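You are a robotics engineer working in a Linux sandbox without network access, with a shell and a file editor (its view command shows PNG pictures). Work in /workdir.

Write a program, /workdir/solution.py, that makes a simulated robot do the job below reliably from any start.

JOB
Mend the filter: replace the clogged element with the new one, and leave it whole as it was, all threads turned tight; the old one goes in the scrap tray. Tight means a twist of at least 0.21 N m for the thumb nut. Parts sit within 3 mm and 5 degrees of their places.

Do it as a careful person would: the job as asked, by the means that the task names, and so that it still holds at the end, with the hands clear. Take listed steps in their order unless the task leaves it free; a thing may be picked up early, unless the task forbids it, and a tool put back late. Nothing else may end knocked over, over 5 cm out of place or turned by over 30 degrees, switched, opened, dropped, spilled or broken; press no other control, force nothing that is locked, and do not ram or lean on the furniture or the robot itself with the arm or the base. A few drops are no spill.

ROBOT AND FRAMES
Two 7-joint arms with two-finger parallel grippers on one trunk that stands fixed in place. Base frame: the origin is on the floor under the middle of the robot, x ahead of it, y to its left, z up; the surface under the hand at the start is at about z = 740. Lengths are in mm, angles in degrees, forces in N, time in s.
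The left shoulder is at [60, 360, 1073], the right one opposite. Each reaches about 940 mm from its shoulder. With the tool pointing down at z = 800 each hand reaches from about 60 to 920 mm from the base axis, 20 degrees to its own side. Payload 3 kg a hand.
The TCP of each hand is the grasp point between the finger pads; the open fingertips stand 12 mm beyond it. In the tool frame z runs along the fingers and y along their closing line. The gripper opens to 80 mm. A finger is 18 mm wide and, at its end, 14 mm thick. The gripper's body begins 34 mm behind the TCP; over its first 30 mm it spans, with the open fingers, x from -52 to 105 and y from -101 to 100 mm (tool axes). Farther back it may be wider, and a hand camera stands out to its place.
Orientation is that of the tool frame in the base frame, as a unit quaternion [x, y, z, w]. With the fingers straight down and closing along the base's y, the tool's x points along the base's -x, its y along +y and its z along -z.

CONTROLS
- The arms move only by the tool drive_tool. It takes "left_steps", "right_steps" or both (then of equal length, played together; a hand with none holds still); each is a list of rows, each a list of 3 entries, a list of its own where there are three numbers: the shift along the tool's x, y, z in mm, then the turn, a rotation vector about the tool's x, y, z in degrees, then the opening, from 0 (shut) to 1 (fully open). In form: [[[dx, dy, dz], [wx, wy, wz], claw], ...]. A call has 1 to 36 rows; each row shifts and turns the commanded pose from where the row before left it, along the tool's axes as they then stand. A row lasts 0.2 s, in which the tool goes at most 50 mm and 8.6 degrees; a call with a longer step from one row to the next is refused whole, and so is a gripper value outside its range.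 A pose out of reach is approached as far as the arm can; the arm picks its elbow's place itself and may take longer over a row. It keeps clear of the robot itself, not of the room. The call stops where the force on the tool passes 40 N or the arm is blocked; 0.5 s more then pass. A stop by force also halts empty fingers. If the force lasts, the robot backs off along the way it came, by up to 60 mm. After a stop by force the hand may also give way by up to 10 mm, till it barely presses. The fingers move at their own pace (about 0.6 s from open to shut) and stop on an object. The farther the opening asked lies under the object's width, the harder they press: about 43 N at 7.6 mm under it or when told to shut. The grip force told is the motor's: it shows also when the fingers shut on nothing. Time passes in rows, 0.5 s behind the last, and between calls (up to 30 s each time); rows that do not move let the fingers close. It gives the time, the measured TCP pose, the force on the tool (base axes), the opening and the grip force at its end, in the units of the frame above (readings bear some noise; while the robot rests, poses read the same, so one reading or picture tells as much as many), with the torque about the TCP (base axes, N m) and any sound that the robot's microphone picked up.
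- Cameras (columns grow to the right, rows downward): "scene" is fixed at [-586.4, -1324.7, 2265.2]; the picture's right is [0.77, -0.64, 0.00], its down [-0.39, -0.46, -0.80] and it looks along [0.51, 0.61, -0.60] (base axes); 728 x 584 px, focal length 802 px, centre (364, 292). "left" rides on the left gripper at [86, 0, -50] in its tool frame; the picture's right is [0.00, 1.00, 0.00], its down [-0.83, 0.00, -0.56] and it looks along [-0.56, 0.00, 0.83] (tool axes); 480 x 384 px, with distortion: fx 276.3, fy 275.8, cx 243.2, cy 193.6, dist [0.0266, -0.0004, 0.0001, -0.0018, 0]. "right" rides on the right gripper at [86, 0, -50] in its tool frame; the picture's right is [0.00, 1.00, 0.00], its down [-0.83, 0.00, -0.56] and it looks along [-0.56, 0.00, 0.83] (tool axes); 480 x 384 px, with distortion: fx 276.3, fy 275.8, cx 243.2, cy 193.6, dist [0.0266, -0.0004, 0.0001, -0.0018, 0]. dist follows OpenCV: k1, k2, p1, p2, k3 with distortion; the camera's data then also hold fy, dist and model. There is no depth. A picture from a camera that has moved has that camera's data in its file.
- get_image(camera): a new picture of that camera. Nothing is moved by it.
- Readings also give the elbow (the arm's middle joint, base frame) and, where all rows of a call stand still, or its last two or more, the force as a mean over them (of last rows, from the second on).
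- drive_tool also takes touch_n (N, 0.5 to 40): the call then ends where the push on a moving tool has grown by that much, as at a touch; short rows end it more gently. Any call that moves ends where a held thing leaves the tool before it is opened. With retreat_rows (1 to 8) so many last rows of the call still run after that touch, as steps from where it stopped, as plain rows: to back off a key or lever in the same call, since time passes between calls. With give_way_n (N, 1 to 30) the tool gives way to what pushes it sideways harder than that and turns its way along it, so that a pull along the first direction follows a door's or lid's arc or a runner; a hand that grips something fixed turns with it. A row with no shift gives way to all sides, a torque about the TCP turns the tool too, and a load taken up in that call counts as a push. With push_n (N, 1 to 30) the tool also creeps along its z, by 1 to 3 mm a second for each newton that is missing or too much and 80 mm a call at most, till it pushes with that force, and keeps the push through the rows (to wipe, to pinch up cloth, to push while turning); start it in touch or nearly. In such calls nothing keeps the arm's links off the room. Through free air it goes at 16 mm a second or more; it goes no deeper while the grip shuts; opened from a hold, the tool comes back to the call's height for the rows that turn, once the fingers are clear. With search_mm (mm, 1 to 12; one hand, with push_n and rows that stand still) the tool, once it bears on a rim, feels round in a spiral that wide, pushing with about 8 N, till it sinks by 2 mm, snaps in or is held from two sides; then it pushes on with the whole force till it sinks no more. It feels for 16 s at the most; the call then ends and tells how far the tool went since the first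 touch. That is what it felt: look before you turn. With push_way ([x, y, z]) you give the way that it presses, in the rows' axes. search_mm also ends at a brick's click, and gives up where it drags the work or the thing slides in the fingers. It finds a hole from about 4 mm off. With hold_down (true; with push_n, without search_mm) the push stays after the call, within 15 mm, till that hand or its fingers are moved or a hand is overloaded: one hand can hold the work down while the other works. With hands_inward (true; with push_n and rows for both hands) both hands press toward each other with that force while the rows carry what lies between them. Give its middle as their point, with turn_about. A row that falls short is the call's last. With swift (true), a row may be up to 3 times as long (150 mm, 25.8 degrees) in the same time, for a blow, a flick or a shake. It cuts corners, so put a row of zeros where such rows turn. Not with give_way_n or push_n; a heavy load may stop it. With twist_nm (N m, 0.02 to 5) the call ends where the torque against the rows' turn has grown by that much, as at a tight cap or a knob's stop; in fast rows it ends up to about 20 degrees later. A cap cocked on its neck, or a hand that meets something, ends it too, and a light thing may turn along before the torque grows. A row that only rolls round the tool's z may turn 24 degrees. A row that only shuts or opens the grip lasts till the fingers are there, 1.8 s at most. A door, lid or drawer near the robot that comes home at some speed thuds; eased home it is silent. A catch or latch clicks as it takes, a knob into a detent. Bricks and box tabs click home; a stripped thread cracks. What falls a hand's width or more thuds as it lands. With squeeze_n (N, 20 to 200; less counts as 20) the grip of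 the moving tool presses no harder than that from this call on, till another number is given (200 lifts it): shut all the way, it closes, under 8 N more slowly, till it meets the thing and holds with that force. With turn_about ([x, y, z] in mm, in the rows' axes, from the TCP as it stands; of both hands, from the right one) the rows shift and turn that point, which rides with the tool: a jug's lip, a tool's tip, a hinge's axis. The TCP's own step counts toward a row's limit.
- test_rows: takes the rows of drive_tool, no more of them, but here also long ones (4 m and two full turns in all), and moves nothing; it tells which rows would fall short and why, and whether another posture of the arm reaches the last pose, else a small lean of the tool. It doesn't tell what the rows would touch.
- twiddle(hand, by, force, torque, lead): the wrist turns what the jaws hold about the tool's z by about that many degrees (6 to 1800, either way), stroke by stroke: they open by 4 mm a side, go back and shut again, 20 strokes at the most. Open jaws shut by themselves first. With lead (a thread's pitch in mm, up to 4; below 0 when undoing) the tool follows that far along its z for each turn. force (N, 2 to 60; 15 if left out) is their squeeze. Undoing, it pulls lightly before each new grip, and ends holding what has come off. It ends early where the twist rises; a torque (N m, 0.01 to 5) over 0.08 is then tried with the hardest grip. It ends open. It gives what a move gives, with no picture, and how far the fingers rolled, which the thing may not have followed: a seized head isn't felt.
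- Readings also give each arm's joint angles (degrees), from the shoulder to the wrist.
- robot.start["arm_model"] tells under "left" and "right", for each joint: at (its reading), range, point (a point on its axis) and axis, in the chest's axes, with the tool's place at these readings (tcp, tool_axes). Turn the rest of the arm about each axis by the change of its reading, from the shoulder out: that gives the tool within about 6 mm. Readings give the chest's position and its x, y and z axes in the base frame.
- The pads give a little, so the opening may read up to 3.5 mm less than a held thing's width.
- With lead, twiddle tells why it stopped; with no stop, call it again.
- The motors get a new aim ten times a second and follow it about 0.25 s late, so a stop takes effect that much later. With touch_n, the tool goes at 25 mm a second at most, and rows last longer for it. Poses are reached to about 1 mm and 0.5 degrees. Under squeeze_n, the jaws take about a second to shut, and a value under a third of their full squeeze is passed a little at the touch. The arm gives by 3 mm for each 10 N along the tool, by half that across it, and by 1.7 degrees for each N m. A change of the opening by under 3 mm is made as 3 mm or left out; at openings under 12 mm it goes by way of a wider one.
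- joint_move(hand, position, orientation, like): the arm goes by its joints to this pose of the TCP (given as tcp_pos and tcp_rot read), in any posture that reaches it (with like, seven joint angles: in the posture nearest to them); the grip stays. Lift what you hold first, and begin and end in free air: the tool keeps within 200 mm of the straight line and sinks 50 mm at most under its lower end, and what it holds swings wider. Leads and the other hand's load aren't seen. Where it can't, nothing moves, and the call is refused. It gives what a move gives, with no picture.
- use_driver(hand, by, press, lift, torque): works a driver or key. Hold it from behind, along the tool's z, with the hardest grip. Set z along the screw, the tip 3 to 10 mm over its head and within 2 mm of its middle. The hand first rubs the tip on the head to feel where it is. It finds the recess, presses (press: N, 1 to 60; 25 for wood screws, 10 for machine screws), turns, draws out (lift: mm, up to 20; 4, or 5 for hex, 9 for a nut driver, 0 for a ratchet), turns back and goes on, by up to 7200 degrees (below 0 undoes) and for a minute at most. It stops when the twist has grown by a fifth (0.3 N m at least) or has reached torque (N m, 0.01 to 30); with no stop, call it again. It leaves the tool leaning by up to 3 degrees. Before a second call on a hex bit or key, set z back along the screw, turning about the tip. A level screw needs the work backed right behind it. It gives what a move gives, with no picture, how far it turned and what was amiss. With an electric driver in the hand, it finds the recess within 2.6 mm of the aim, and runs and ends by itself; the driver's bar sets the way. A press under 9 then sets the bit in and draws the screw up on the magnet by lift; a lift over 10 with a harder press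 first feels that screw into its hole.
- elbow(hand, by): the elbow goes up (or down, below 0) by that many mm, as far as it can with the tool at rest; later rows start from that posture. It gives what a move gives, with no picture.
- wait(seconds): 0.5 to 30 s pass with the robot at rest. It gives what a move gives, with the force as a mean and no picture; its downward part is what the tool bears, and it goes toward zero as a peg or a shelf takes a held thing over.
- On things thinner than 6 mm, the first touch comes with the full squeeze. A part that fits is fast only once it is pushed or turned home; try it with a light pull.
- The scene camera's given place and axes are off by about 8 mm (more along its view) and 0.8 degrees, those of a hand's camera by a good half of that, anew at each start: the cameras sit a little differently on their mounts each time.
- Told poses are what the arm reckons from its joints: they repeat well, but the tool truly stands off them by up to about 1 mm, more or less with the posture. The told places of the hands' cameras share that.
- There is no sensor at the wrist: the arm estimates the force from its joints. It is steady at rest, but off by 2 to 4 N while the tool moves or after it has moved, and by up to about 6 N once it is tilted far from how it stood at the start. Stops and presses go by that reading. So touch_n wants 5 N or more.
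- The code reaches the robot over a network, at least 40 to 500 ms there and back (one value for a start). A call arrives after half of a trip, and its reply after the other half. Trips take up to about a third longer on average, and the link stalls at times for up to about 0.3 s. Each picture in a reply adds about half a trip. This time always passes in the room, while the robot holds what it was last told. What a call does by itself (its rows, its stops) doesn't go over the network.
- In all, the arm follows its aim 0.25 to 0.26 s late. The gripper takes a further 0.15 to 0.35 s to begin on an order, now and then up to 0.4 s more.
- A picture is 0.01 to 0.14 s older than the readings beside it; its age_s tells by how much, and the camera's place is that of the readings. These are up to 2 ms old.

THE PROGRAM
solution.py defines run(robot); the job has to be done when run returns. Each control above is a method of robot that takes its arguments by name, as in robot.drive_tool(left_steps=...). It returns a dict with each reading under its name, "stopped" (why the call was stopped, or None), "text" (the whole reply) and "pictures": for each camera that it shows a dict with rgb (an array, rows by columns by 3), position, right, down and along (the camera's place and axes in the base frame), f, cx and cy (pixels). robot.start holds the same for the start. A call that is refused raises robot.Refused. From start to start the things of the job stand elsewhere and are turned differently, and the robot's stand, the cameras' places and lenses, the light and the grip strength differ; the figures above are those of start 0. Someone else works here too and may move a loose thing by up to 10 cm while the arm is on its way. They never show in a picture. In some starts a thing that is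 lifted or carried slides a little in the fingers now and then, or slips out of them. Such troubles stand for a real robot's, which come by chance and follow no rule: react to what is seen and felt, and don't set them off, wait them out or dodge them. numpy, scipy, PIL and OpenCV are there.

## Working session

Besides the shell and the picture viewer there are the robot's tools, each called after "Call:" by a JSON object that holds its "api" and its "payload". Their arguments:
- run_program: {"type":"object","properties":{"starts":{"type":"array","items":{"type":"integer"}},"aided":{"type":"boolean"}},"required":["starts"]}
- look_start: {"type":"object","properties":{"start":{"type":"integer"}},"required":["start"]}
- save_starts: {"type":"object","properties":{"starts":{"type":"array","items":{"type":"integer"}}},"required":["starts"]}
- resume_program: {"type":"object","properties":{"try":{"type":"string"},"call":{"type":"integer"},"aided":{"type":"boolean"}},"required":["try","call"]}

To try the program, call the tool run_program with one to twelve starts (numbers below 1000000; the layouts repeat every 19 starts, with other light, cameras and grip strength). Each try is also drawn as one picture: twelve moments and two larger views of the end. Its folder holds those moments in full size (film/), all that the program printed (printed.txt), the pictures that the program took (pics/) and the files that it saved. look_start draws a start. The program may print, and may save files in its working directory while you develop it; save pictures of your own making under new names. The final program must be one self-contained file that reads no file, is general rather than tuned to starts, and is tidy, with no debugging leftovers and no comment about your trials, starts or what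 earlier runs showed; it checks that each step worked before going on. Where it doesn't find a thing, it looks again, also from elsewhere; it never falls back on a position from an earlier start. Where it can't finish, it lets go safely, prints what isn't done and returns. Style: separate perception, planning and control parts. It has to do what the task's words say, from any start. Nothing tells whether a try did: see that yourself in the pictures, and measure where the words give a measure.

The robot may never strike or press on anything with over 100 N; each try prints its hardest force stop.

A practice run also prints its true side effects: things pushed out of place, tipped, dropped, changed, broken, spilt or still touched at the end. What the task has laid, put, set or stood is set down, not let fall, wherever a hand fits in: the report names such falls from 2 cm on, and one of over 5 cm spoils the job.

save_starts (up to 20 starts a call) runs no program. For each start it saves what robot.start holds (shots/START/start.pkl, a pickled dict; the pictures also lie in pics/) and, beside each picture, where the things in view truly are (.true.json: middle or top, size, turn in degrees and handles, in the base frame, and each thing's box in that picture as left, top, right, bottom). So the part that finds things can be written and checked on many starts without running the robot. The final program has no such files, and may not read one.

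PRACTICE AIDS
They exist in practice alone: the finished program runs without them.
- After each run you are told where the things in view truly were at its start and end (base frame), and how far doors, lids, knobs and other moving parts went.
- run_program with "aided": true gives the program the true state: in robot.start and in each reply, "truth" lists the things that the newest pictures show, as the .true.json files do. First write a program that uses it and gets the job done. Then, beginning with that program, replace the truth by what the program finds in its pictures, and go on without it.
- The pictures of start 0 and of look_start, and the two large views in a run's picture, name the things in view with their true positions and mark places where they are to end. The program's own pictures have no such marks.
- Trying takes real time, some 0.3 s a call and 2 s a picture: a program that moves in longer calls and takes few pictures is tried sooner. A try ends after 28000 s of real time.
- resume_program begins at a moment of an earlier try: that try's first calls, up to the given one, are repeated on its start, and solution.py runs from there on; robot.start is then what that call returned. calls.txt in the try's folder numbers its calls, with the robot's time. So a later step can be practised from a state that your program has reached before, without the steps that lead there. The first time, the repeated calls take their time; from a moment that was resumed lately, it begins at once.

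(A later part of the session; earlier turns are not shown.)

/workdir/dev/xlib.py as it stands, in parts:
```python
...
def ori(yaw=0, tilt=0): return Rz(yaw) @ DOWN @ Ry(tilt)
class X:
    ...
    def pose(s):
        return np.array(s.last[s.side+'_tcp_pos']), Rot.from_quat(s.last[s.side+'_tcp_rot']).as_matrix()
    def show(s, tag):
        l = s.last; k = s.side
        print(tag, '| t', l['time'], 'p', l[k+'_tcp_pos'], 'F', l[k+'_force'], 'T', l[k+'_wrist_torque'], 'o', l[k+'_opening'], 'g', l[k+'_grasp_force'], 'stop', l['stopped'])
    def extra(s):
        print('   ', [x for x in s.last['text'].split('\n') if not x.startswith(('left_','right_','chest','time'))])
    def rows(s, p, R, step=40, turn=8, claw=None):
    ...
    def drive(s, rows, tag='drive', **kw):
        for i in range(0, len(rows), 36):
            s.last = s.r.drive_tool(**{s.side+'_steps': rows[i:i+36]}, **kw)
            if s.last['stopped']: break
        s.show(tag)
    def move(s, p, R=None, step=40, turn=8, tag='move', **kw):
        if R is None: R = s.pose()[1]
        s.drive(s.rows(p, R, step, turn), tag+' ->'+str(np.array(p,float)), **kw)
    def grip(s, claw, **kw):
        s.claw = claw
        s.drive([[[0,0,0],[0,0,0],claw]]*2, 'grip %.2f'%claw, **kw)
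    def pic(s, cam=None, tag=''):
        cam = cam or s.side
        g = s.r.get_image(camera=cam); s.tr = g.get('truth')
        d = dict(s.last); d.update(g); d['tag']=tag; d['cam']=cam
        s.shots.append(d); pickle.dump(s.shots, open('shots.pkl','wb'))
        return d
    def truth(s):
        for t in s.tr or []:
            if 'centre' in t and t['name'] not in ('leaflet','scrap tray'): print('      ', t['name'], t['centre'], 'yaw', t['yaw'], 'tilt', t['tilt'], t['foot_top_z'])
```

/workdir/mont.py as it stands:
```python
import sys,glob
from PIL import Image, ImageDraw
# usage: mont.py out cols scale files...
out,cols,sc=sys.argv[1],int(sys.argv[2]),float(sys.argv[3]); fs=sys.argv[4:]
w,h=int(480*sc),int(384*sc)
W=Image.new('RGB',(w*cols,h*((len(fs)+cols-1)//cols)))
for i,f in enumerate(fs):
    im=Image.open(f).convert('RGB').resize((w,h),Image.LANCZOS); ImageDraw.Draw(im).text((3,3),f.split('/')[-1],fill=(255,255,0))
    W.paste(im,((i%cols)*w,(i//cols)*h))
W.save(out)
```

Call:
{"api": "resume_program", "payload": {"try": "runs/004_start4", "call": 14, "aided": true}}

```text
start 4: the program ran to its end; ended at 215 s after 10 calls; force stops 0; side effects: vf nut is still touched; picture: runs/005_start4/film.png
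truly, at the start (base frame, mm): new element middle [475.0, 284.0, 785.0], turned -59.0 degrees; element retainer middle [460.0, 100.0, 877.0], turned -90.0 degrees; filter cover middle [460.0, 100.0, 850.0], turned -90.0 degrees; thumb nut middle [460.0, 100.0, 918.0], turned -90.0 degrees; clogged element middle [460.0, 100.0, 832.0], turned -90.0 degrees; scrap tray top [450.0, -60.0, 754.0], turned -90.0 degrees; leaflet middle [692.0, 167.0, 883.0], turned -73.0 degrees; scrap tray middle [450.0, -60.0, 767.0], turned -90.0 degrees
truly, at the end (base frame, mm): new element middle [475.0, 284.0, 785.0], turned -59.0 degrees; element retainer middle [460.0, 100.0, 877.0], turned -90.0 degrees; filter cover middle [460.0, 100.0, 850.0], turned -90.0 degrees; thumb nut middle [458.0, 100.0, 981.0], turned -104.0 degrees; clogged element middle [460.0, 100.0, 832.0], turned -90.0 degrees; scrap tray top [450.0, -60.0, 754.0], turned -90.0 degrees; scrap tray middle [450.0, -60.0, 767.0], turned -90.0 degrees; leaflet middle [692.0, 167.0, 883.0], turned -73.0 degrees
tw | t 149.4 p [460.4, 99.8, 929.4] F [-0.8, 0.8, -1.0] T [-0.14, -0.22, -0.16] o 48.0 g 0.1 stop None
    ['fingers rolled: -720.0', 'strokes: 5']
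       new element [475.0, 284.0, 785.0] yaw -59.0 tilt 0 [750.0, 820.0]
       element retainer [460.0, 100.0, 877.0] yaw -90.0 tilt 0 [867.0, 888.0]
       filter cover [460.0, 100.0, 850.0] yaw -90.0 tilt 0 [790.0, 910.0]
       thumb nut [460.0, 100.0, 923.0] yaw 19.0 tilt 0 [915.0, 931.0]
       clogged element [460.0, 100.0, 832.0] yaw -90.0 tilt 0 [797.0, 867.0]
tw | t 210.1 p [460.0, 101.2, 938.5] F [-1.7, -0.2, -1.4] T [-0.02, -0.26, -0.11] o 30.0 g 28.5 stop it has come off its thread and is still held
    ['fingers rolled: -720.0', 'strokes: 5', 'stopped: it has come off its thread and is still held']
       new element [475.0, 284.0, 785.0] yaw -59.0 tilt 0 [750.0, 820.0]
       element retainer [460.0, 100.0, 877.0] yaw -90.0 tilt 0 [867.0, 888.0]
       filter cover [460.0, 100.0, 850.0] yaw -90.0 tilt 0 [790.0, 910.0]
       thumb nut [460.0, 100.0, 930.0] yaw 7.0 tilt 1 [922.0, 938.0]
       clogged element [460.0, 100.0, 832.0] yaw -90.0 tilt 0 [797.0, 867.0]
move ->[460. 100. 960.] | t 211.4 p [459.6, 99.8, 960.4] F [-0.8, 0.2, -0.1] T [-0.04, -0.17, -0.14] o 29.7 g 41.9 stop None
       new element [475.0, 284.0, 785.0] yaw -59.0 tilt 0 [750.0, 820.0]
       element retainer [460.0, 100.0, 877.0] yaw -90.0 tilt 0 [867.0, 888.0]
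       filter cover [460.0, 100.0, 850.0] yaw -90.0 tilt 0 [790.0, 910.0]
       thumb nut [460.0, 99.0, 952.0] yaw 7.0 tilt 1 [943.0, 960.0]
       clogged element [460.0, 100.0, 832.0] yaw -90.0 tilt 0 [797.0, 867.0]
move ->[460. 100. 990.] | t 214.9 p [459.2, 99.9, 989.3] F [-0.7, 1.4, -0.3] T [-0.17, -0.06, -0.08] o 29.7 g 41.1 stop None
       new element [475.0, 284.0, 785.0] yaw -59.0 tilt 0 [750.0, 820.0]
       element retainer [460.0, 100.0, 877.0] yaw -90.0 tilt 0 [867.0, 888.0]
       filter cover [460.0, 100.0, 850.0] yaw -90.0 tilt 0 [790.0, 910.0]
       thumb nut [458.0, 100.0, 981.0] yaw -104.0 tilt 1 [972.0, 989.0]
       clogged element [460.0, 100.0, 832.0] yaw -90.0 tilt 0 [797.0, 867.0]
```

```bash
cd /workdir; cat runs/005_start4/calls.txt | tail -12; python3 mont.py pics/m.png 2 1.5 $(ls runs/005_start4/pics/*left.png | tail -3 ) $(ls runs/005_start4/pics/*scene.png | tail -1 )
```

```text
13 17.2 s get_image
14 85.0 s twiddle
15 86.1 s wait
16 149.4 s twiddle
17 149.4 s get_image
18 210.1 s twiddle
19 210.2 s get_image
20 211.4 s drive_tool
21 211.5 s get_image
22 214.9 s drive_tool
23 215.0 s get_image
24 215.1 s get_image
```

View /workdir/pics/m.png

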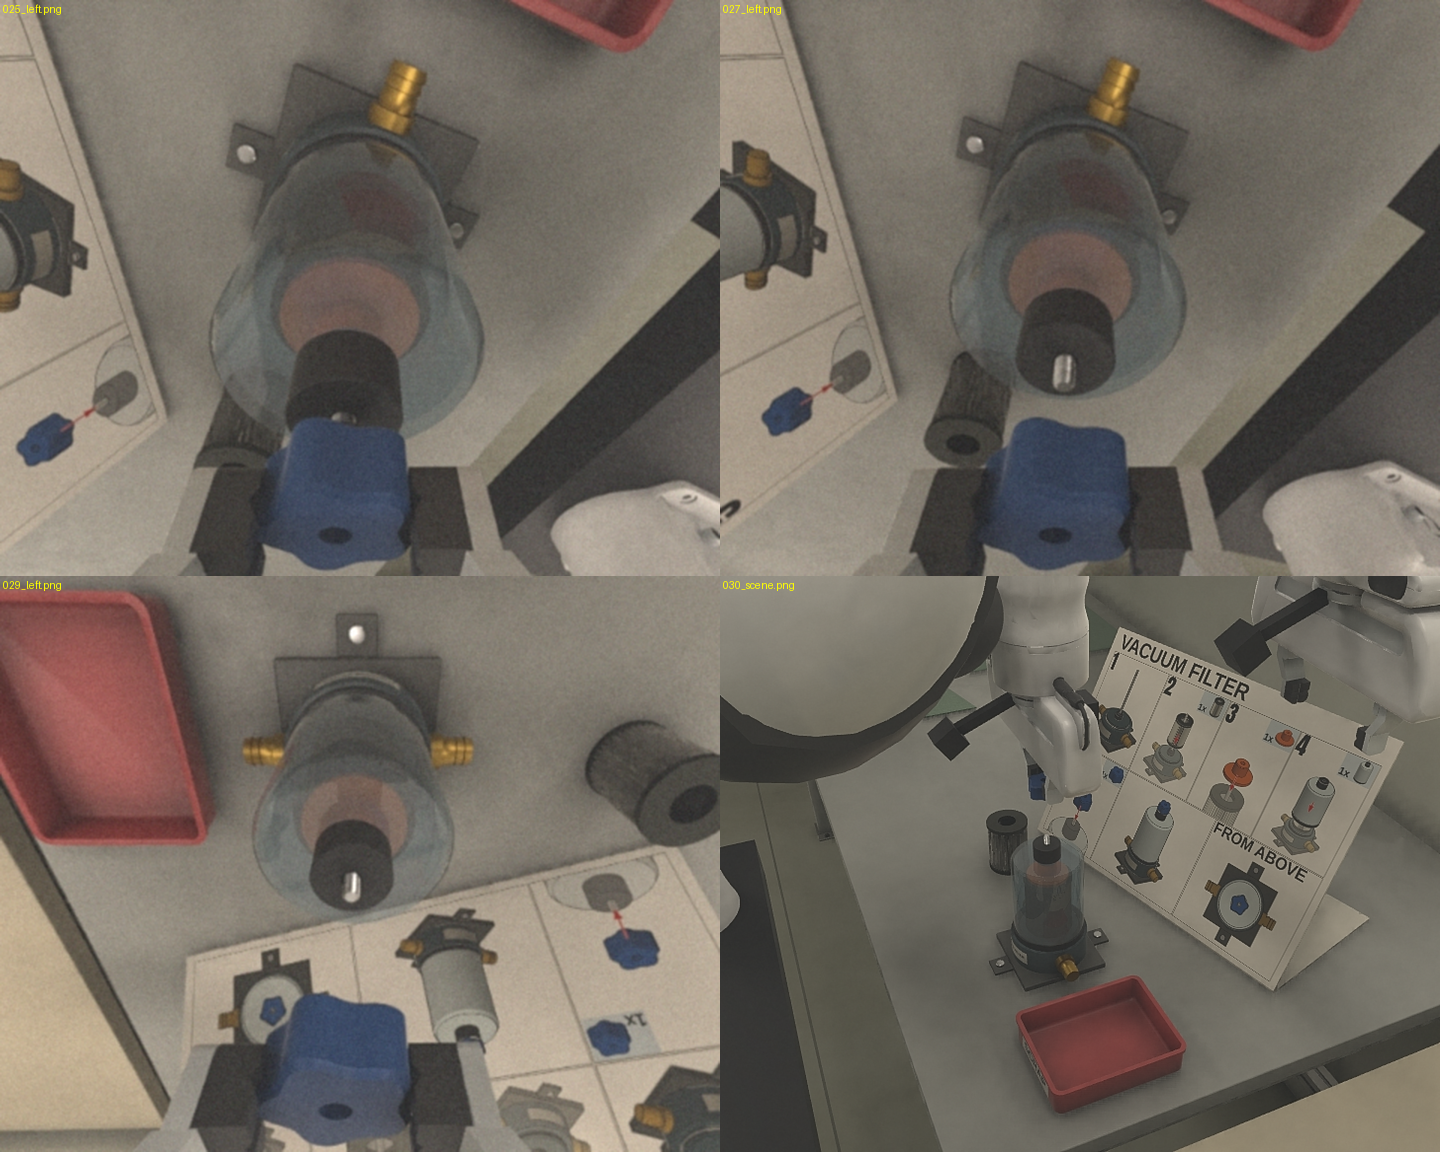

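```bash
cd /workdir; cat > dev/x3.py <<'E'
def run(robot):
    x = X(robot); x.claw=0
    x.last = robot.wait(seconds=0.5)
    F = np.array([460.,100.,0])
    up = lambda z, dx=0, dy=0: F+np.array([dx,dy,z])
    x.move([380,220,960], ori())
    x.move([380,220,780], ori()); x.pic(); x.truth()
    x.move([380,220,755], ori(), step=3, touch_n=6); x.extra(); x.pic(); x.truth()
    x.grip(0.6); x.move([380,220,800],ori()); x.pic(); x.truth()
    x.move([380,220,960], ori()); x.pic()
    x.move(up(960), ori()); x.pic()
    x.move(up(907), ori(), step=10); x.pic()
    x.grip(0); x.extra(); x.pic()
    x.move(up(927), step=3); x.extra(); x.pic(); x.truth()
    x.move(up(1060), step=10); x.pic(); x.truth()
    x.move([400,380,1060], ori()); x.pic()
    x.move([400,380,885], ori()); x.pic(); x.truth()
    x.move([400,380,860], ori(), step=3, touch_n=6); x.extra(); x.pic(); x.truth()
    x.grip(0.6); x.move([400,380,920],ori()); x.pic(); x.truth()
    x.move([400,380,1000],ori()); x.pic()
    x.move(up(1000), ori()); x.pic()
    x.move(up(940), ori()); x.pic()
    x.move(up(900,-40), ori(0,30)); x.pic()
    x.move(up(900,-30), ori()); x.pic('scene')
    x.move(up(900), ori()); x.pic()
    x.grip(1.0)
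    x.move(up(875), ori(), step=2, touch_n=6); x.extra(); x.pic(); x.pic('scene'); x.truth()
E
cat dev/xlib.py dev/x3.py > solution.py
```

```text
(no output)
```

Call:
{"api": "resume_program", "payload": {"try": "runs/005_start4", "call": 22, "aided": true}}

```text
start 4: the program ran to its end; ended at 260 s after 46 calls; force stops 0; side effects: none; picture: runs/006_start4/film.png
truly, at the start (base frame, mm): new element middle [475.0, 284.0, 785.0], turned -59.0 degrees; element retainer middle [460.0, 100.0, 877.0], turned -90.0 degrees; filter cover middle [460.0, 100.0, 850.0], turned -90.0 degrees; thumb nut middle [460.0, 100.0, 918.0], turned -90.0 degrees; clogged element middle [460.0, 100.0, 832.0], turned -90.0 degrees; scrap tray top [450.0, -60.0, 754.0], turned -90.0 degrees; leaflet middle [692.0, 167.0, 883.0], turned -73.0 degrees; scrap tray middle [450.0, -60.0, 767.0], turned -90.0 degrees
truly, at the end (base frame, mm): new element middle [475.0, 284.0, 785.0], turned -59.0 degrees; element retainer middle [460.0, 100.0, 877.0], turned -90.0 degrees; filter cover middle [399.0, 381.0, 810.0], turned -90.0 degrees; thumb nut middle [380.0, 219.0, 758.0], turned -104.0 degrees; clogged element middle [460.0, 100.0, 832.0], turned -90.0 degrees; scrap tray top [450.0, -60.0, 754.0], turned -90.0 degrees; scrap tray middle [450.0, -60.0, 767.0], turned -90.0 degrees; leaflet middle [692.0, 167.0, 883.0], turned -73.0 degrees
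 thumb nut [380.0, 219.0, 758.0] yaw -104.0 tilt 0 [750.0, 766.0]
       clogged element [460.0, 100.0, 832.0] yaw -90.0 tilt 0 [797.0, 867.0]
grip 0.60 | t 245.3 p [399.8, 380.1, 866.1] F [-0.3, 0.0, -0.2] T [-0.04, -0.2, -0.02] o 47.7 g 0.0 stop None
move ->[400. 380. 920.] | t 246.2 p [398.7, 380.5, 919.6] F [-0.7, 0.5, -1.4] T [-0.1, -0.08, -0.12] o 47.7 g 0.0 stop None
       new element [475.0, 284.0, 785.0] yaw -59.0 tilt 0 [750.0, 820.0]
       element retainer [460.0, 100.0, 877.0] yaw -90.0 tilt 0 [867.0, 888.0]
       filter cover [399.0, 381.0, 810.0] yaw -90.0 tilt 0 [750.0, 870.0]
       thumb nut [380.0, 219.0, 758.0] yaw -104.0 tilt 0 [750.0, 766.0]
       clogged element [460.0, 100.0, 832.0] yaw -90.0 tilt 0 [797.0, 867.0]
move ->[ 400.  380. 1000.] | t 247.5 p [400.4, 380.2, 1000.6] F [-0.8, 0.5, -0.7] T [-0.09, -0.13, -0.17] o 47.7 g 0.0 stop None
move ->[ 460.  100. 1000.] | t 249.8 p [460.0, 99.3, 999.3] F [-0.5, -0.4, -0.6] T [-0.08, -0.08, -0.02] o 47.7 g 0.1 stop None
move ->[460. 100. 940.] | t 251.2 p [459.6, 100.2, 940.2] F [-0.4, 0.1, -1.3] T [-0.06, -0.14, 0.07] o 47.7 g 0.1 stop None
move ->[420. 100. 900.] | t 252.8 p [420.4, 100.5, 898.9] F [0.5, 1.5, -0.6] T [-0.06, 0.06, 0.1] o 47.7 g 0.1 stop None
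move ->[430. 100. 900.] | t 254.3 p [430.5, 100.4, 900.5] F [-1.4, 0.4, 0.3] T [0.02, -0.22, -0.16] o 47.7 g 0.1 stop None
move ->[460. 100. 900.] | t 255.2 p [459.1, 99.2, 900.3] F [-1.0, -0.5, -1.0] T [-0.1, -0.09, -0.13] o 47.7 g 0.0 stop None
grip 1.00 | t 256.7 p [459.2, 99.7, 900.0] F [-0.6, -0.1, -1.1] T [-0.09, -0.12, -0.1] o 79.8 g 0.1 stop None
move ->[460. 100. 875.] | t 259.4 p [460.5, 99.0, 885.5] F [-0.5, 0.8, -0.3] T [-0.22, -0.06, 0.02] o 79.8 g 0.0 stop stopped in row 11 (left hand): the force on the tool changed by as much as was asked; the commanded pose now lies on the row's line, as far along as the tool got
    ["left joints allow a turn about the tool's z of: [290.0, -80.0]", "stopped in row 11 (left hand): the force on the tool changed by as much as was asked; the commanded pose now lies on the row's line, as far along as the tool got"]
       new element [475.0, 284.0, 785.0] yaw -59.0 tilt 0 [750.0, 820.0]
       element retainer [460.0, 100.0, 877.0] yaw -90.0 tilt 0 [867.0, 888.0]
       filter cover [399.0, 381.0, 810.0] yaw -90.0 tilt 0 [750.0, 870.0]
       thumb nut [380.0, 219.0, 758.0] yaw -104.0 tilt 0 [750.0, 766.0]
       clogged element [460.0, 100.0, 832.0] yaw -90.0 tilt 0 [797.0, 867.0]
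```

```bash
cd /workdir; grep -v -E "clogged|new elem|retainer" runs/006_start4/printed.txt | cut -c1-190 | head -42; ls runs/006_start4/pics/*png | wc -l; python3 mont.py pics/m.png 4 1.0 $(ls runs/006_start4/pics/*png | tail -20 | sed '1d;2d;4d;10d' )
```

```text
move ->[380. 220. 960.] | t 217.5 p [380.6, 220.0, 960.2] F [-1.6, 0.5, -0.9] T [-0.04, -0.19, -0.16] o 29.7 g 41.0 stop None
move ->[380. 220. 780.] | t 220.0 p [380.1, 220.0, 780.6] F [-0.6, -0.2, -1.2] T [-0.02, -0.16, -0.09] o 29.7 g 41.2 stop None
       filter cover [460.0, 100.0, 850.0] yaw -90.0 tilt 0 [790.0, 910.0]
       thumb nut [379.0, 220.0, 772.0] yaw -104.0 tilt 1 [763.0, 780.0]
move ->[380. 220. 755.] | t 222.1 p [380.5, 219.9, 766.8] F [-0.8, -0.5, 0.0] T [-0.04, 0.0, -0.13] o 29.7 g 41.6 stop stopped in row 7 (left hand): the force on the tool changed by as much 
    ["left joints allow a turn about the tool's z of: [190.0, -150.0]", "stopped in row 7 (left hand): the force on the tool changed by as much as was asked; the commanded pose now lies on t
       filter cover [460.0, 100.0, 850.0] yaw -90.0 tilt 0 [790.0, 910.0]
       thumb nut [380.0, 220.0, 758.0] yaw -104.0 tilt 1 [750.0, 767.0]
grip 0.60 | t 223.5 p [380.5, 219.9, 766.8] F [-0.9, -0.7, 0.1] T [-0.02, 0.0, -0.14] o 47.7 g 0.0 stop None
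move ->[380. 220. 800.] | t 224.4 p [379.9, 220.5, 799.7] F [-0.8, 1.5, -1.3] T [-0.11, -0.04, 0.01] o 47.7 g 0.1 stop None
       filter cover [460.0, 100.0, 850.0] yaw -90.0 tilt 0 [790.0, 910.0]
       thumb nut [380.0, 219.0, 758.0] yaw -104.0 tilt 0 [750.0, 766.0]
move ->[380. 220. 960.] | t 226.8 p [380.4, 220.3, 960.4] F [-0.6, 0.8, -1.3] T [-0.12, -0.29, 0.02] o 47.7 g 0.1 stop None
move ->[460. 100. 960.] | t 228.2 p [459.7, 99.4, 960.7] F [-1.0, 0.7, -1.4] T [-0.19, -0.06, -0.11] o 47.7 g 0.1 stop None
move ->[460. 100. 907.] | t 230.1 p [460.7, 99.9, 905.9] F [-1.1, 0.4, -0.1] T [-0.12, -0.1, 0.09] o 47.7 g 0.0 stop None
grip 0.00 | t 231.6 p [460.7, 99.8, 905.8] F [-0.7, 0.2, 0.3] T [-0.26, -0.15, 0.07] o 29.7 g 41.8 stop None
    ["left joints allow a turn about the tool's z of: [230.0, -130.0]"]
move ->[460. 100. 927.] | t 233.9 p [459.9, 99.7, 927.9] F [-0.8, 0.0, -1.8] T [-0.06, -0.21, -0.18] o 29.7 g 41.9 stop None
    ["left joints allow a turn about the tool's z of: [240.0, -130.0]"]
       filter cover [459.0, 100.0, 872.0] yaw -90.0 tilt 0 [812.0, 933.0]
       thumb nut [380.0, 219.0, 758.0] yaw -104.0 tilt 0 [750.0, 766.0]
move ->[ 460.  100. 1060.] | t 237.4 p [459.0, 100.6, 1060.0] F [-0.6, 0.5, -1.7] T [-0.2, -0.12, -0.11] o 29.7 g 41.8 stop None
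       filter cover [458.0, 100.0, 1004.0] yaw -90.0 tilt 0 [944.0, 1064.0]
       thumb nut [380.0, 219.0, 758.0] yaw -104.0 tilt 0 [750.0, 766.0]
move ->[ 400.  380. 1060.] | t 239.7 p [399.3, 379.8, 1058.0] F [-1.4, 0.1, -2.1] T [-0.05, -0.14, 0.05] o 29.7 g 42.2 stop None
move ->[400. 380. 885.] | t 241.3 p [400.5, 381.6, 885.9] F [-1.6, -0.2, -1.8] T [0.05, -0.28, 0.0] o 29.7 g 42.0 stop None
       filter cover [400.0, 382.0, 830.0] yaw -90.0 tilt 1 [770.0, 891.0]
       thumb nut [380.0, 219.0, 758.0] yaw -104.0 tilt 0 [750.0, 766.0]
move ->[400. 380. 860.] | t 243.8 p [399.7, 380.0, 866.2] F [-0.9, -0.4, 0.2] T [-0.07, -0.3, -0.05] o 29.7 g 42.2 stop stopped in row 9 (left hand): the force on the tool changed by as much
    ["left joints allow a turn about the tool's z of: [200.0, -170.0]", "stopped in row 9 (left hand): the force on the tool changed by as much as was asked; the commanded pose now lies on t
       filter cover [399.0, 380.0, 811.0] yaw -90.0 tilt 0 [750.0, 871.0]
       thumb nut [380.0, 219.0, 758.0] yaw -104.0 tilt 0 [750.0, 766.0]
grip 0.60 | t 245.3 p [399.8, 380.1, 866.1] F [-0.3, 0.0, -0.2] T [-0.04, -0.2, -0.02] o 47.7 g 0.0 stop None
move ->[400. 380. 920.] | t 246.2 p [398.7, 380.5, 919.6] F [-0.7, 0.5, -1.4] T [-0.1, -0.08, -0.12] o 47.7 g 0.0 stop None
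       filter cover [399.0, 381.0, 810.0] yaw -90.0 tilt 0 [750.0, 870.0]
       thumb nut [380.0, 219.0, 758.0] yaw -104.0 tilt 0 [750.0, 766.0]
move ->[ 400.  380. 1000.] | t 247.5 p [400.4, 380.2, 1000.6] F [-0.8, 0.5, -0.7] T [-0.09, -0.13, -0.17] o 47.7 g 0.0 stop None
move ->[ 460.  100. 1000.] | t 249.8 p [460.0, 99.3, 999.3] F [-0.5, -0.4, -0.6] T [-0.08, -0.08, -0.02] o 47.7 g 0.1 stop None
move ->[460. 100. 940.] | t 251.2 p [459.6, 100.2, 940.2] F [-0.4, 0.1, -1.3] T [-0.06, -0.14, 0.07] o 47.7 g 0.1 stop None
move ->[420. 100. 900.] | t 252.8 p [420.4, 100.5, 898.9] F [0.5, 1.5, -0.6] T [-0.06, 0.06, 0.1] o 47.7 g 0.1 stop None
move ->[430. 100. 900.] | t 254.3 p [430.5, 100.4, 900.5] F [-1.4, 0.4, 0.3] T [0.02, -0.22, -0.16] o 47.7 g 0.1 stop None
move ->[460. 100. 900.] | t 255.2 p [459.1, 99.2, 900.3] F [-1.0, -0.5, -1.0] T [-0.1, -0.09, -0.13] o 47.7 g 0.0 stop None
21
```

View /workdir/pics/m.png

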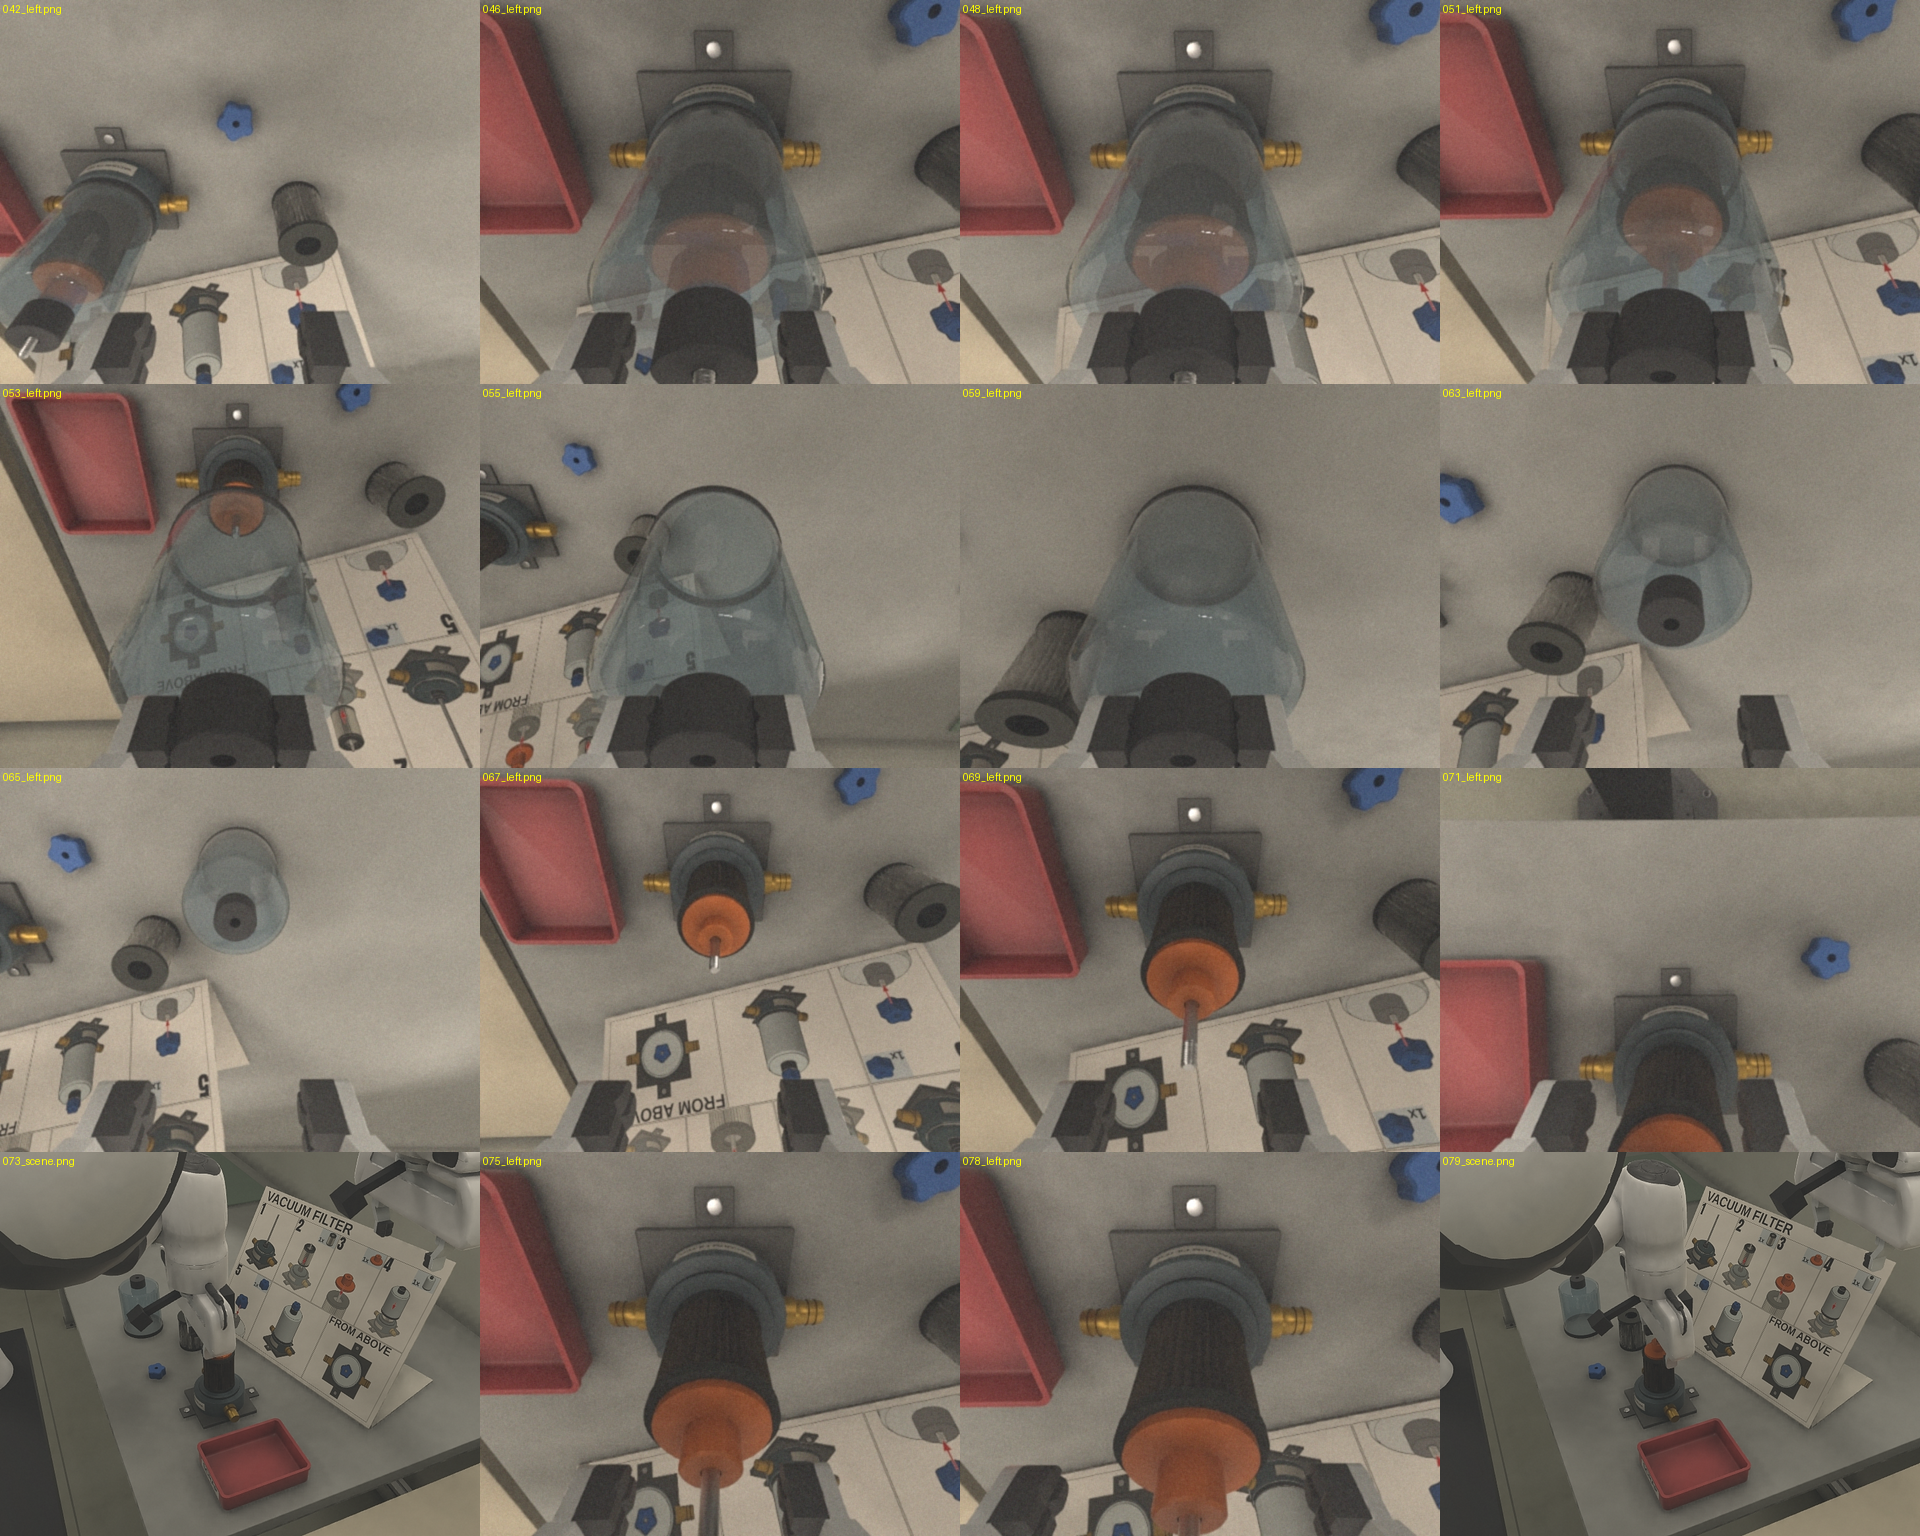

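```bash
cd /workdir; tail -8 runs/006_start4/calls.txt; python3 - <<'E'
s=open('dev/xlib.py').read()
s=s.replace("""    def truth(s):
        for t in s.tr or []:
            if 'centre' in t and t['name'] not in ('leaflet','scrap tray'):""","""    def truth(s, key=''):
        for t in s.last.get('truth') or []:
            if 'centre' in t and key in t['name'] and t['name'] not in ('leaflet','scrap tray'):""")
s=s.replace("'stop', l['stopped'])","'stop', (l['stopped'] or '')[:110])").replace("('left_','right_','chest','time')","('left','right_','chest','time','stopped')")
s=s.replace("s.tr = g.get('truth')","s.last = dict(s.last, truth=g.get('truth'))")
open('dev/xlib.py','w').write(s)
E
cat > dev/x4.py <<'E'
def run(robot):
    x = X(robot)
    x.last = robot.wait(seconds=0.5)
    F = np.array([460.,100.,0])
    up = lambda z, dx=0, dy=0: F+np.array([dx,dy,z])
    x.move(up(889), ori()); x.grip(0); x.pic()
    x.move(up(950), step=5); x.pic(); x.truth('retainer')
    x.move([330,140,950], ori()); x.move([330,140,785], ori())
    x.move([330,140,760], ori(), step=3, touch_n=6); x.pic(); x.truth('retainer')
    x.grip(0.6); x.move([330,140,850],ori()); x.pic(); x.truth('retainer')
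    x.move([330,140,980],ori()); x.grip(1.0)
    R=ori(90,45)
    x.move(up(960),R); x.pic(); print(x.last['left_joint angles'], x.last['left_elbow'])
    x.move(up(900),R, step=10); x.pic()
    x.move(up(855),R, step=3, touch_n=6); x.pic(); x.pic('scene'); x.truth('clogged')
    x.grip(0); x.pic(); x.truth('clogged')
    x.move(up(875),R, step=2); x.pic(); x.truth('clogged')
    x.move(up(990),R, step=8); x.pic(); x.truth('clogged')
    x.move([450,-60,990],R); x.pic()
    x.move([450,-60,830],R, step=15, touch_n=8); x.pic(); x.pic('scene');x.truth('clogged')
    x.move([450,-60,800],R, step=3, touch_n=6); x.pic(); x.truth('clogged')
E
cat dev/xlib.py dev/x4.py > solution.py
```

```text
61 254.3 s drive_tool
62 254.4 s get_image
63 255.2 s drive_tool
64 255.3 s get_image
65 256.7 s drive_tool
66 259.4 s drive_tool
67 259.4 s get_image
68 259.6 s get_image
```

Call:
{"api": "resume_program", "payload": {"try": "runs/006_start4", "call": 66, "aided": true}}

```text
start 4: the program ran to its end; ended at 307 s after 35 calls; force stops 0; side effects: vf clogged is still touched; picture: runs/007_start4/film.png
truly, at the start (base frame, mm): new element middle [475.0, 284.0, 785.0], turned -59.0 degrees; element retainer middle [460.0, 100.0, 877.0], turned -90.0 degrees; filter cover middle [460.0, 100.0, 850.0], turned -90.0 degrees; thumb nut middle [460.0, 100.0, 918.0], turned -90.0 degrees; clogged element middle [460.0, 100.0, 832.0], turned -90.0 degrees; scrap tray top [450.0, -60.0, 754.0], turned -90.0 degrees; leaflet middle [692.0, 167.0, 883.0], turned -73.0 degrees; scrap tray middle [450.0, -60.0, 767.0], turned -90.0 degrees
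truly, at the end (base frame, mm): new element middle [475.0, 284.0, 785.0], turned -59.0 degrees; element retainer middle [330.0, 139.0, 760.0], turned -90.0 degrees; filter cover middle [399.0, 381.0, 810.0], turned -90.0 degrees; thumb nut middle [380.0, 219.0, 758.0], turned -104.0 degrees; clogged element middle [449.0, -64.0, 794.0], turned -90.0 degrees; scrap tray top [450.0, -60.0, 754.0], turned -90.0 degrees; scrap tray middle [450.0, -60.0, 767.0], turned -90.0 degrees; leaflet middle [692.0, 167.0, 883.0], turned -73.0 degrees; black lead middle [561.0, -455.0, 743.0]
.4, 139.4, 771.7] F [-0.9, 1.0, -0.7] T [-0.11, -0.03, 0.01] o 21.0 g 42.4 stop stopped in row 7 (left hand): the force on the tool changed by as much as was asked; the commanded pose now li
       element retainer [330.0, 139.0, 761.0] yaw -90.0 tilt 0 [750.0, 771.0]
grip 0.60 | t 273.6 p [329.5, 139.4, 771.7] F [-0.9, 0.9, -0.6] T [-0.1, -0.02, 0.01] o 48.0 g 0.1 stop 
move ->[330. 140. 850.] | t 275.3 p [330.7, 140.8, 849.8] F [-1.1, 1.1, -0.2] T [-0.18, -0.13, -0.07] o 48.0 g 0.0 stop 
       element retainer [330.0, 139.0, 760.0] yaw -90.0 tilt 0 [750.0, 771.0]
move ->[330. 140. 980.] | t 276.8 p [329.2, 140.1, 980.0] F [-1.2, -0.6, -0.6] T [-0.16, -0.13, 0.06] o 48.0 g 0.1 stop 
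grip 1.00 | t 278.2 p [329.4, 140.1, 979.8] F [-1.0, -0.5, -0.8] T [-0.17, -0.12, 0.06] o 80.1 g 0.1 stop 
move ->[460. 100. 960.] | t 281.4 p [460.5, 99.9, 959.6] F [-2.4, -0.7, 1.9] T [0.21, -0.3, -0.02] o 80.1 g 0.0 stop 
[-23.5, -6.1, 47.5, 146.0, 75.2, 46.0, 55.4] [105.1, 313.0, 1393.0]
move ->[460. 100. 900.] | t 283.2 p [460.0, 100.2, 900.0] F [-1.8, -0.4, 1.5] T [0.23, -0.26, 0.09] o 80.1 g 0.0 stop 
move ->[460. 100. 855.] | t 287.1 p [459.8, 100.4, 854.6] F [-2.9, -0.2, 1.6] T [0.16, -0.37, 0.1] o 80.1 g 0.0 stop 
       clogged element [460.0, 99.0, 832.0] yaw -90.0 tilt 0 [797.0, 867.0]
grip 0.00 | t 289.2 p [459.8, 100.4, 854.8] F [-2.7, -0.4, 1.4] T [0.16, -0.36, 0.12] o 53.4 g 42.0 stop 
       clogged element [460.0, 99.0, 832.0] yaw -90.0 tilt 0 [797.0, 867.0]
move ->[460. 100. 875.] | t 292.1 p [459.7, 100.0, 875.0] F [-1.8, -0.9, 0.5] T [0.03, -0.1, 0.04] o 53.4 g 41.7 stop 
       clogged element [460.0, 99.0, 853.0] yaw -90.0 tilt 0 [817.0, 888.0]
move ->[460. 100. 990.] | t 295.8 p [459.5, 100.5, 989.3] F [-1.3, -0.1, 0.2] T [0.0, -0.22, -0.01] o 53.4 g 42.4 stop 
       clogged element [459.0, 99.0, 967.0] yaw -89.0 tilt 0 [931.0, 1002.0]
move ->[450. -60. 990.] | t 297.5 p [449.9, -59.8, 990.5] F [-1.9, -0.2, 1.3] T [0.09, -0.22, -0.13] o 53.4 g 41.8 stop 
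move ->[450. -60. 830.] | t 304.5 p [451.0, -60.6, 830.3] F [-3.1, -0.6, 1.1] T [0.23, -0.31, 0.17] o 53.4 g 42.1 stop 
       clogged element [451.0, -62.0, 808.0] yaw -90.0 tilt 0 [773.0, 843.0]
move ->[450. -60. 800.] | t 306.8 p [449.0, -62.8, 816.8] F [-1.6, -0.5, 1.3] T [0.12, -0.17, -0.01] o 53.4 g 41.8 stop stopped in row 8 (left hand): the arm was blocked (hand on something outside); the commanded pose is now the m
       clogged element [449.0, -64.0, 794.0] yaw -90.0 tilt 0 [759.0, 829.0]
```

```bash
cd /workdir; python3 mont.py pics/m.png 4 1.0 $(ls runs/007_start4/pics/*png | tail -16 )
```

```text
(no output)
```

View /workdir/pics/m.png

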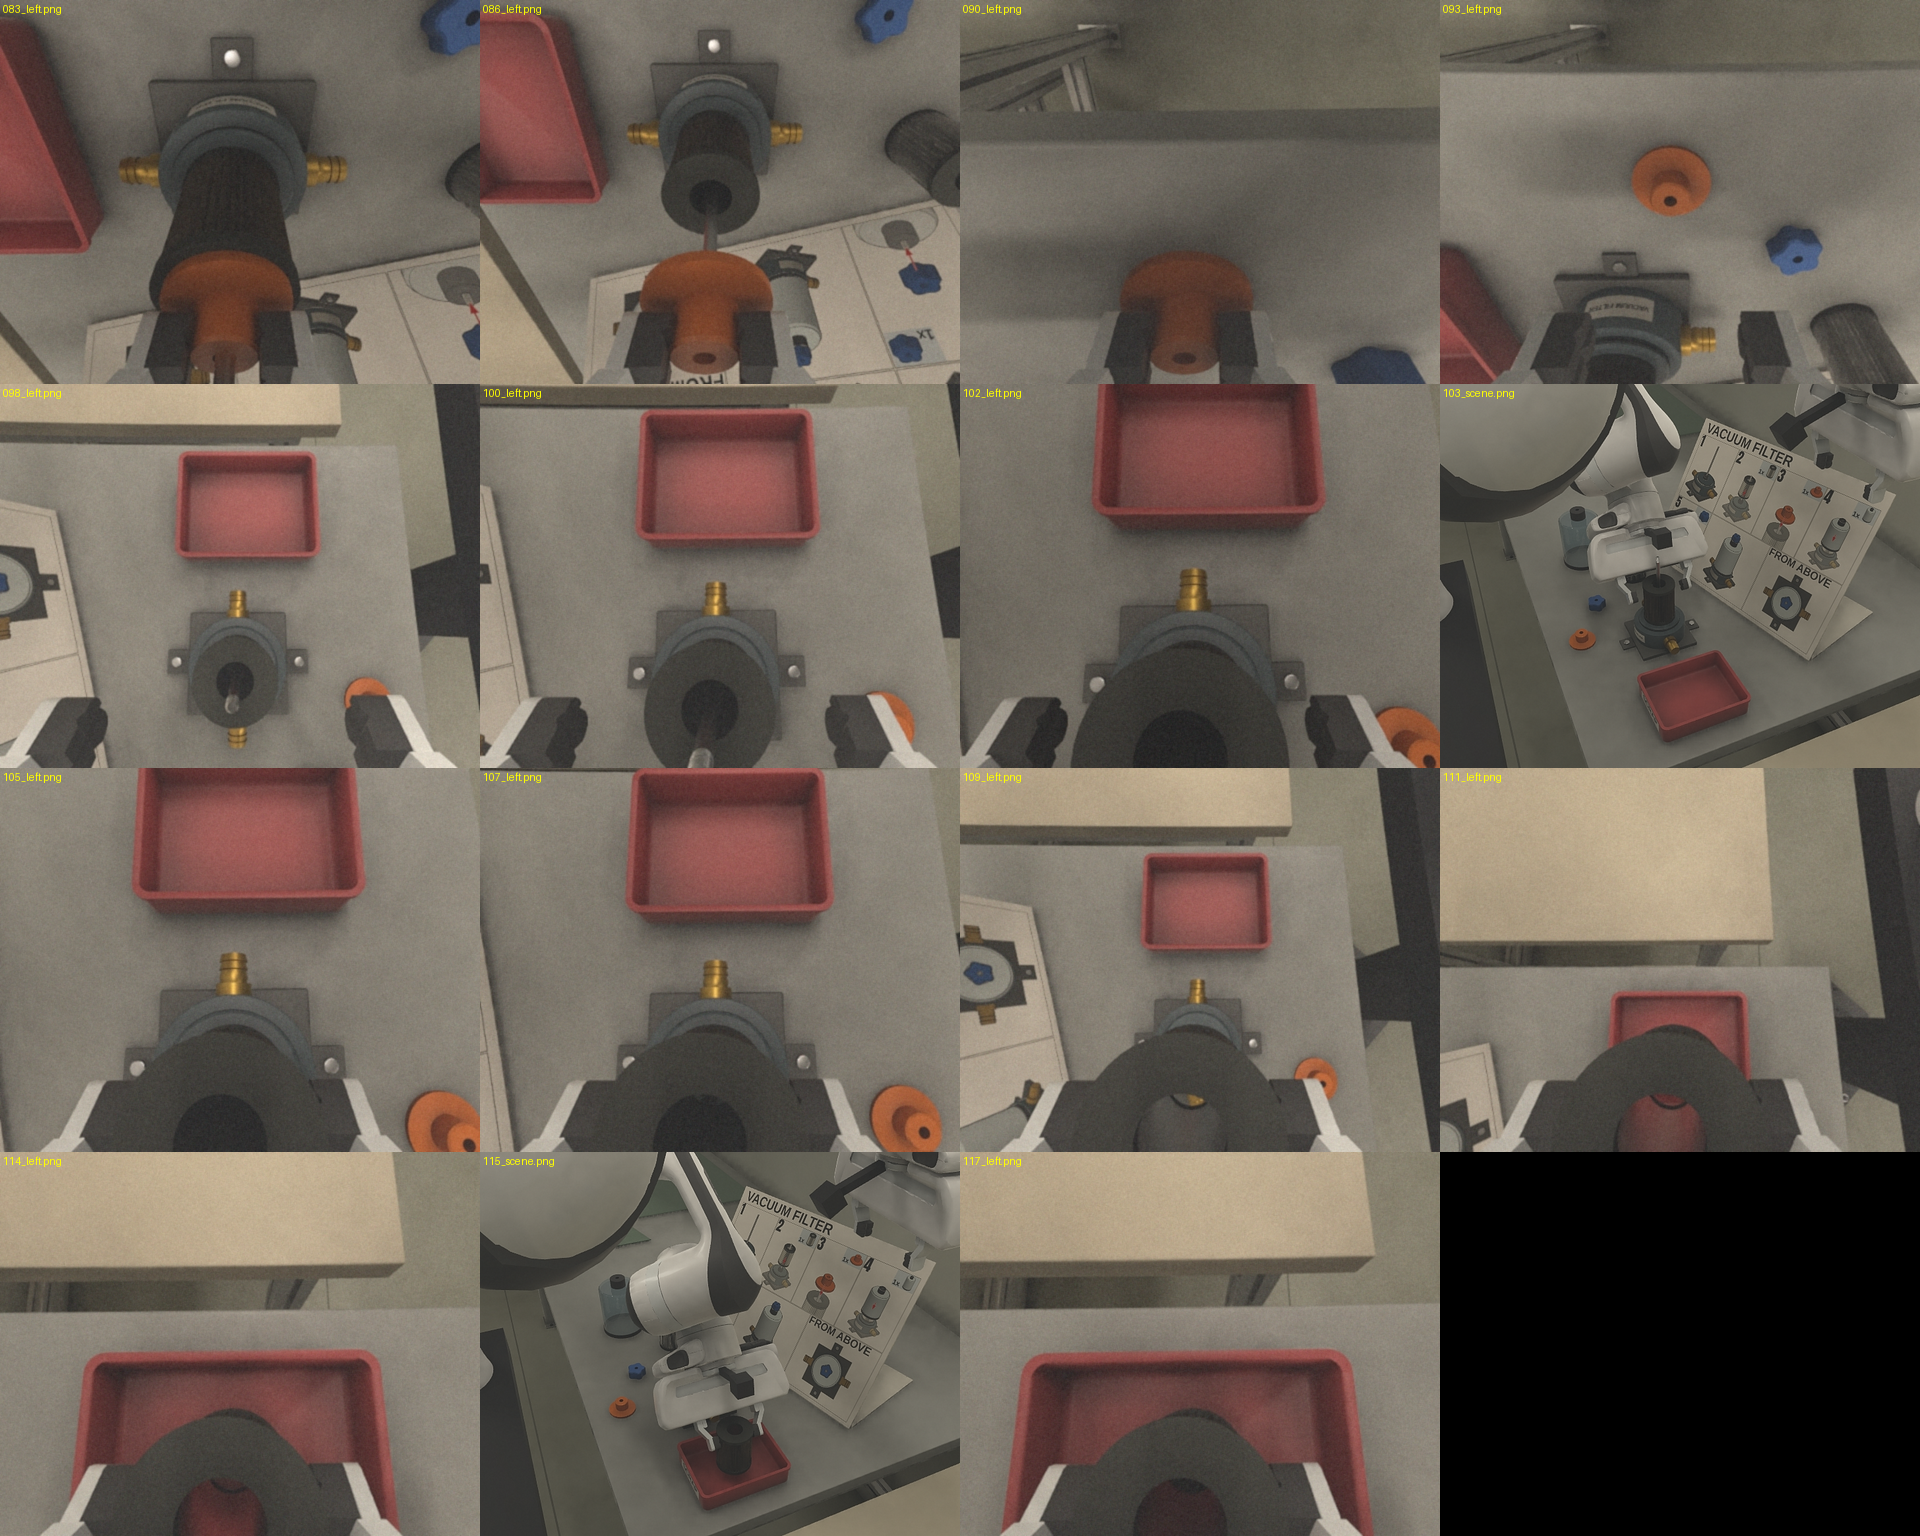

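```bash
cd /workdir; tail -12 runs/007_start4/calls.txt; python3 - <<'E'
s=open('dev/xlib.py').read()
s+='''    def swing(s, p, y0, y1, t0, t1, n=None):
        p0, R0 = s.pose(); p=np.array(p,float)
        n = n or int(np.ceil(max(abs(y1-y0)+abs(t1-t0), 1)/8))+1
        P=[p0+(p-p0)*i/n for i in range(n+1)]; Rs=[R0]+[ori(y0+(y1-y0)*i/n, t0+(t1-t0)*i/n) for i in range(1,n+1)]
        rows=[[(Rs[i].T@(P[i+1]-P[i])).tolist(), np.degrees(Rot.from_matrix(Rs[i].T@Rs[i+1]).as_rotvec()).tolist(), s.claw] for i in range(n)]
        s.drive(rows,'swing'); print('    ', s.last[s.side+'_joint angles'], s.last[s.side+'_elbow'])
'''
open('dev/xlib.py','w').write(s)
E
cat > dev/x5.py <<'E'
def run(robot):
    x = X(robot); x.claw=0
    x.last = robot.wait(seconds=0.5)
    F = np.array([460.,100.,0])
    up = lambda z, dx=0, dy=0: F+np.array([dx,dy,z])
    x.swing([450,-60,1000],90,-210,45,45); R=ori(-210,45)
    x.move([450,-60,830],R, step=20); x.pic('scene');x.truth('clogged')
    x.move([450,-60,800],R, step=3, touch_n=6); x.pic(); x.truth('clogged')
    x.grip(1.0); x.move([450,-60,1000],R); x.pic(); x.truth('clogged')
    x.move(up(1000),R); x.pic()
    x.move(up(940),R); x.pic()
    x.move(up(1000),R)
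    x.swing(up(1000),-210,-180,45,0); x.move(up(940),ori(-180)); x.pic();  x.move(up(1000),ori(-180));
    x.swing([475,284,1000],-180,-150,0,45); R=ori(-150,45); x.pic()
    x.move([475,284,880],R,step=15); x.pic(); x.pic('scene')
    x.move([475,284,808],R,step=5,touch_n=8); x.pic(); x.pic('scene'); x.truth()
    x.grip(0); x.pic()
    x.move([475,284,1000],R,step=15); x.pic(); x.truth('new')
    x.move(up(1000),R); x.pic(); x.truth('new')
    x.move(up(890),R,step=8,touch_n=8); x.pic(); x.truth('new')
    x.move(up(848),R,step=2,touch_n=8); x.pic(); x.truth('new')
    x.grip(1.0); x.pic(); x.truth('new')
    x.move(up(1000),R,step=15); x.pic(); x.truth('new')
E
cat dev/xlib.py dev/x5.py > solution.py
```

```text
90 289.3 s get_image
91 292.1 s drive_tool
92 292.2 s get_image
93 295.8 s drive_tool
94 295.9 s get_image
95 297.5 s drive_tool
96 297.6 s get_image
97 304.5 s drive_tool
98 304.6 s get_image
99 304.7 s get_image
100 306.8 s drive_tool
101 306.8 s get_image
```

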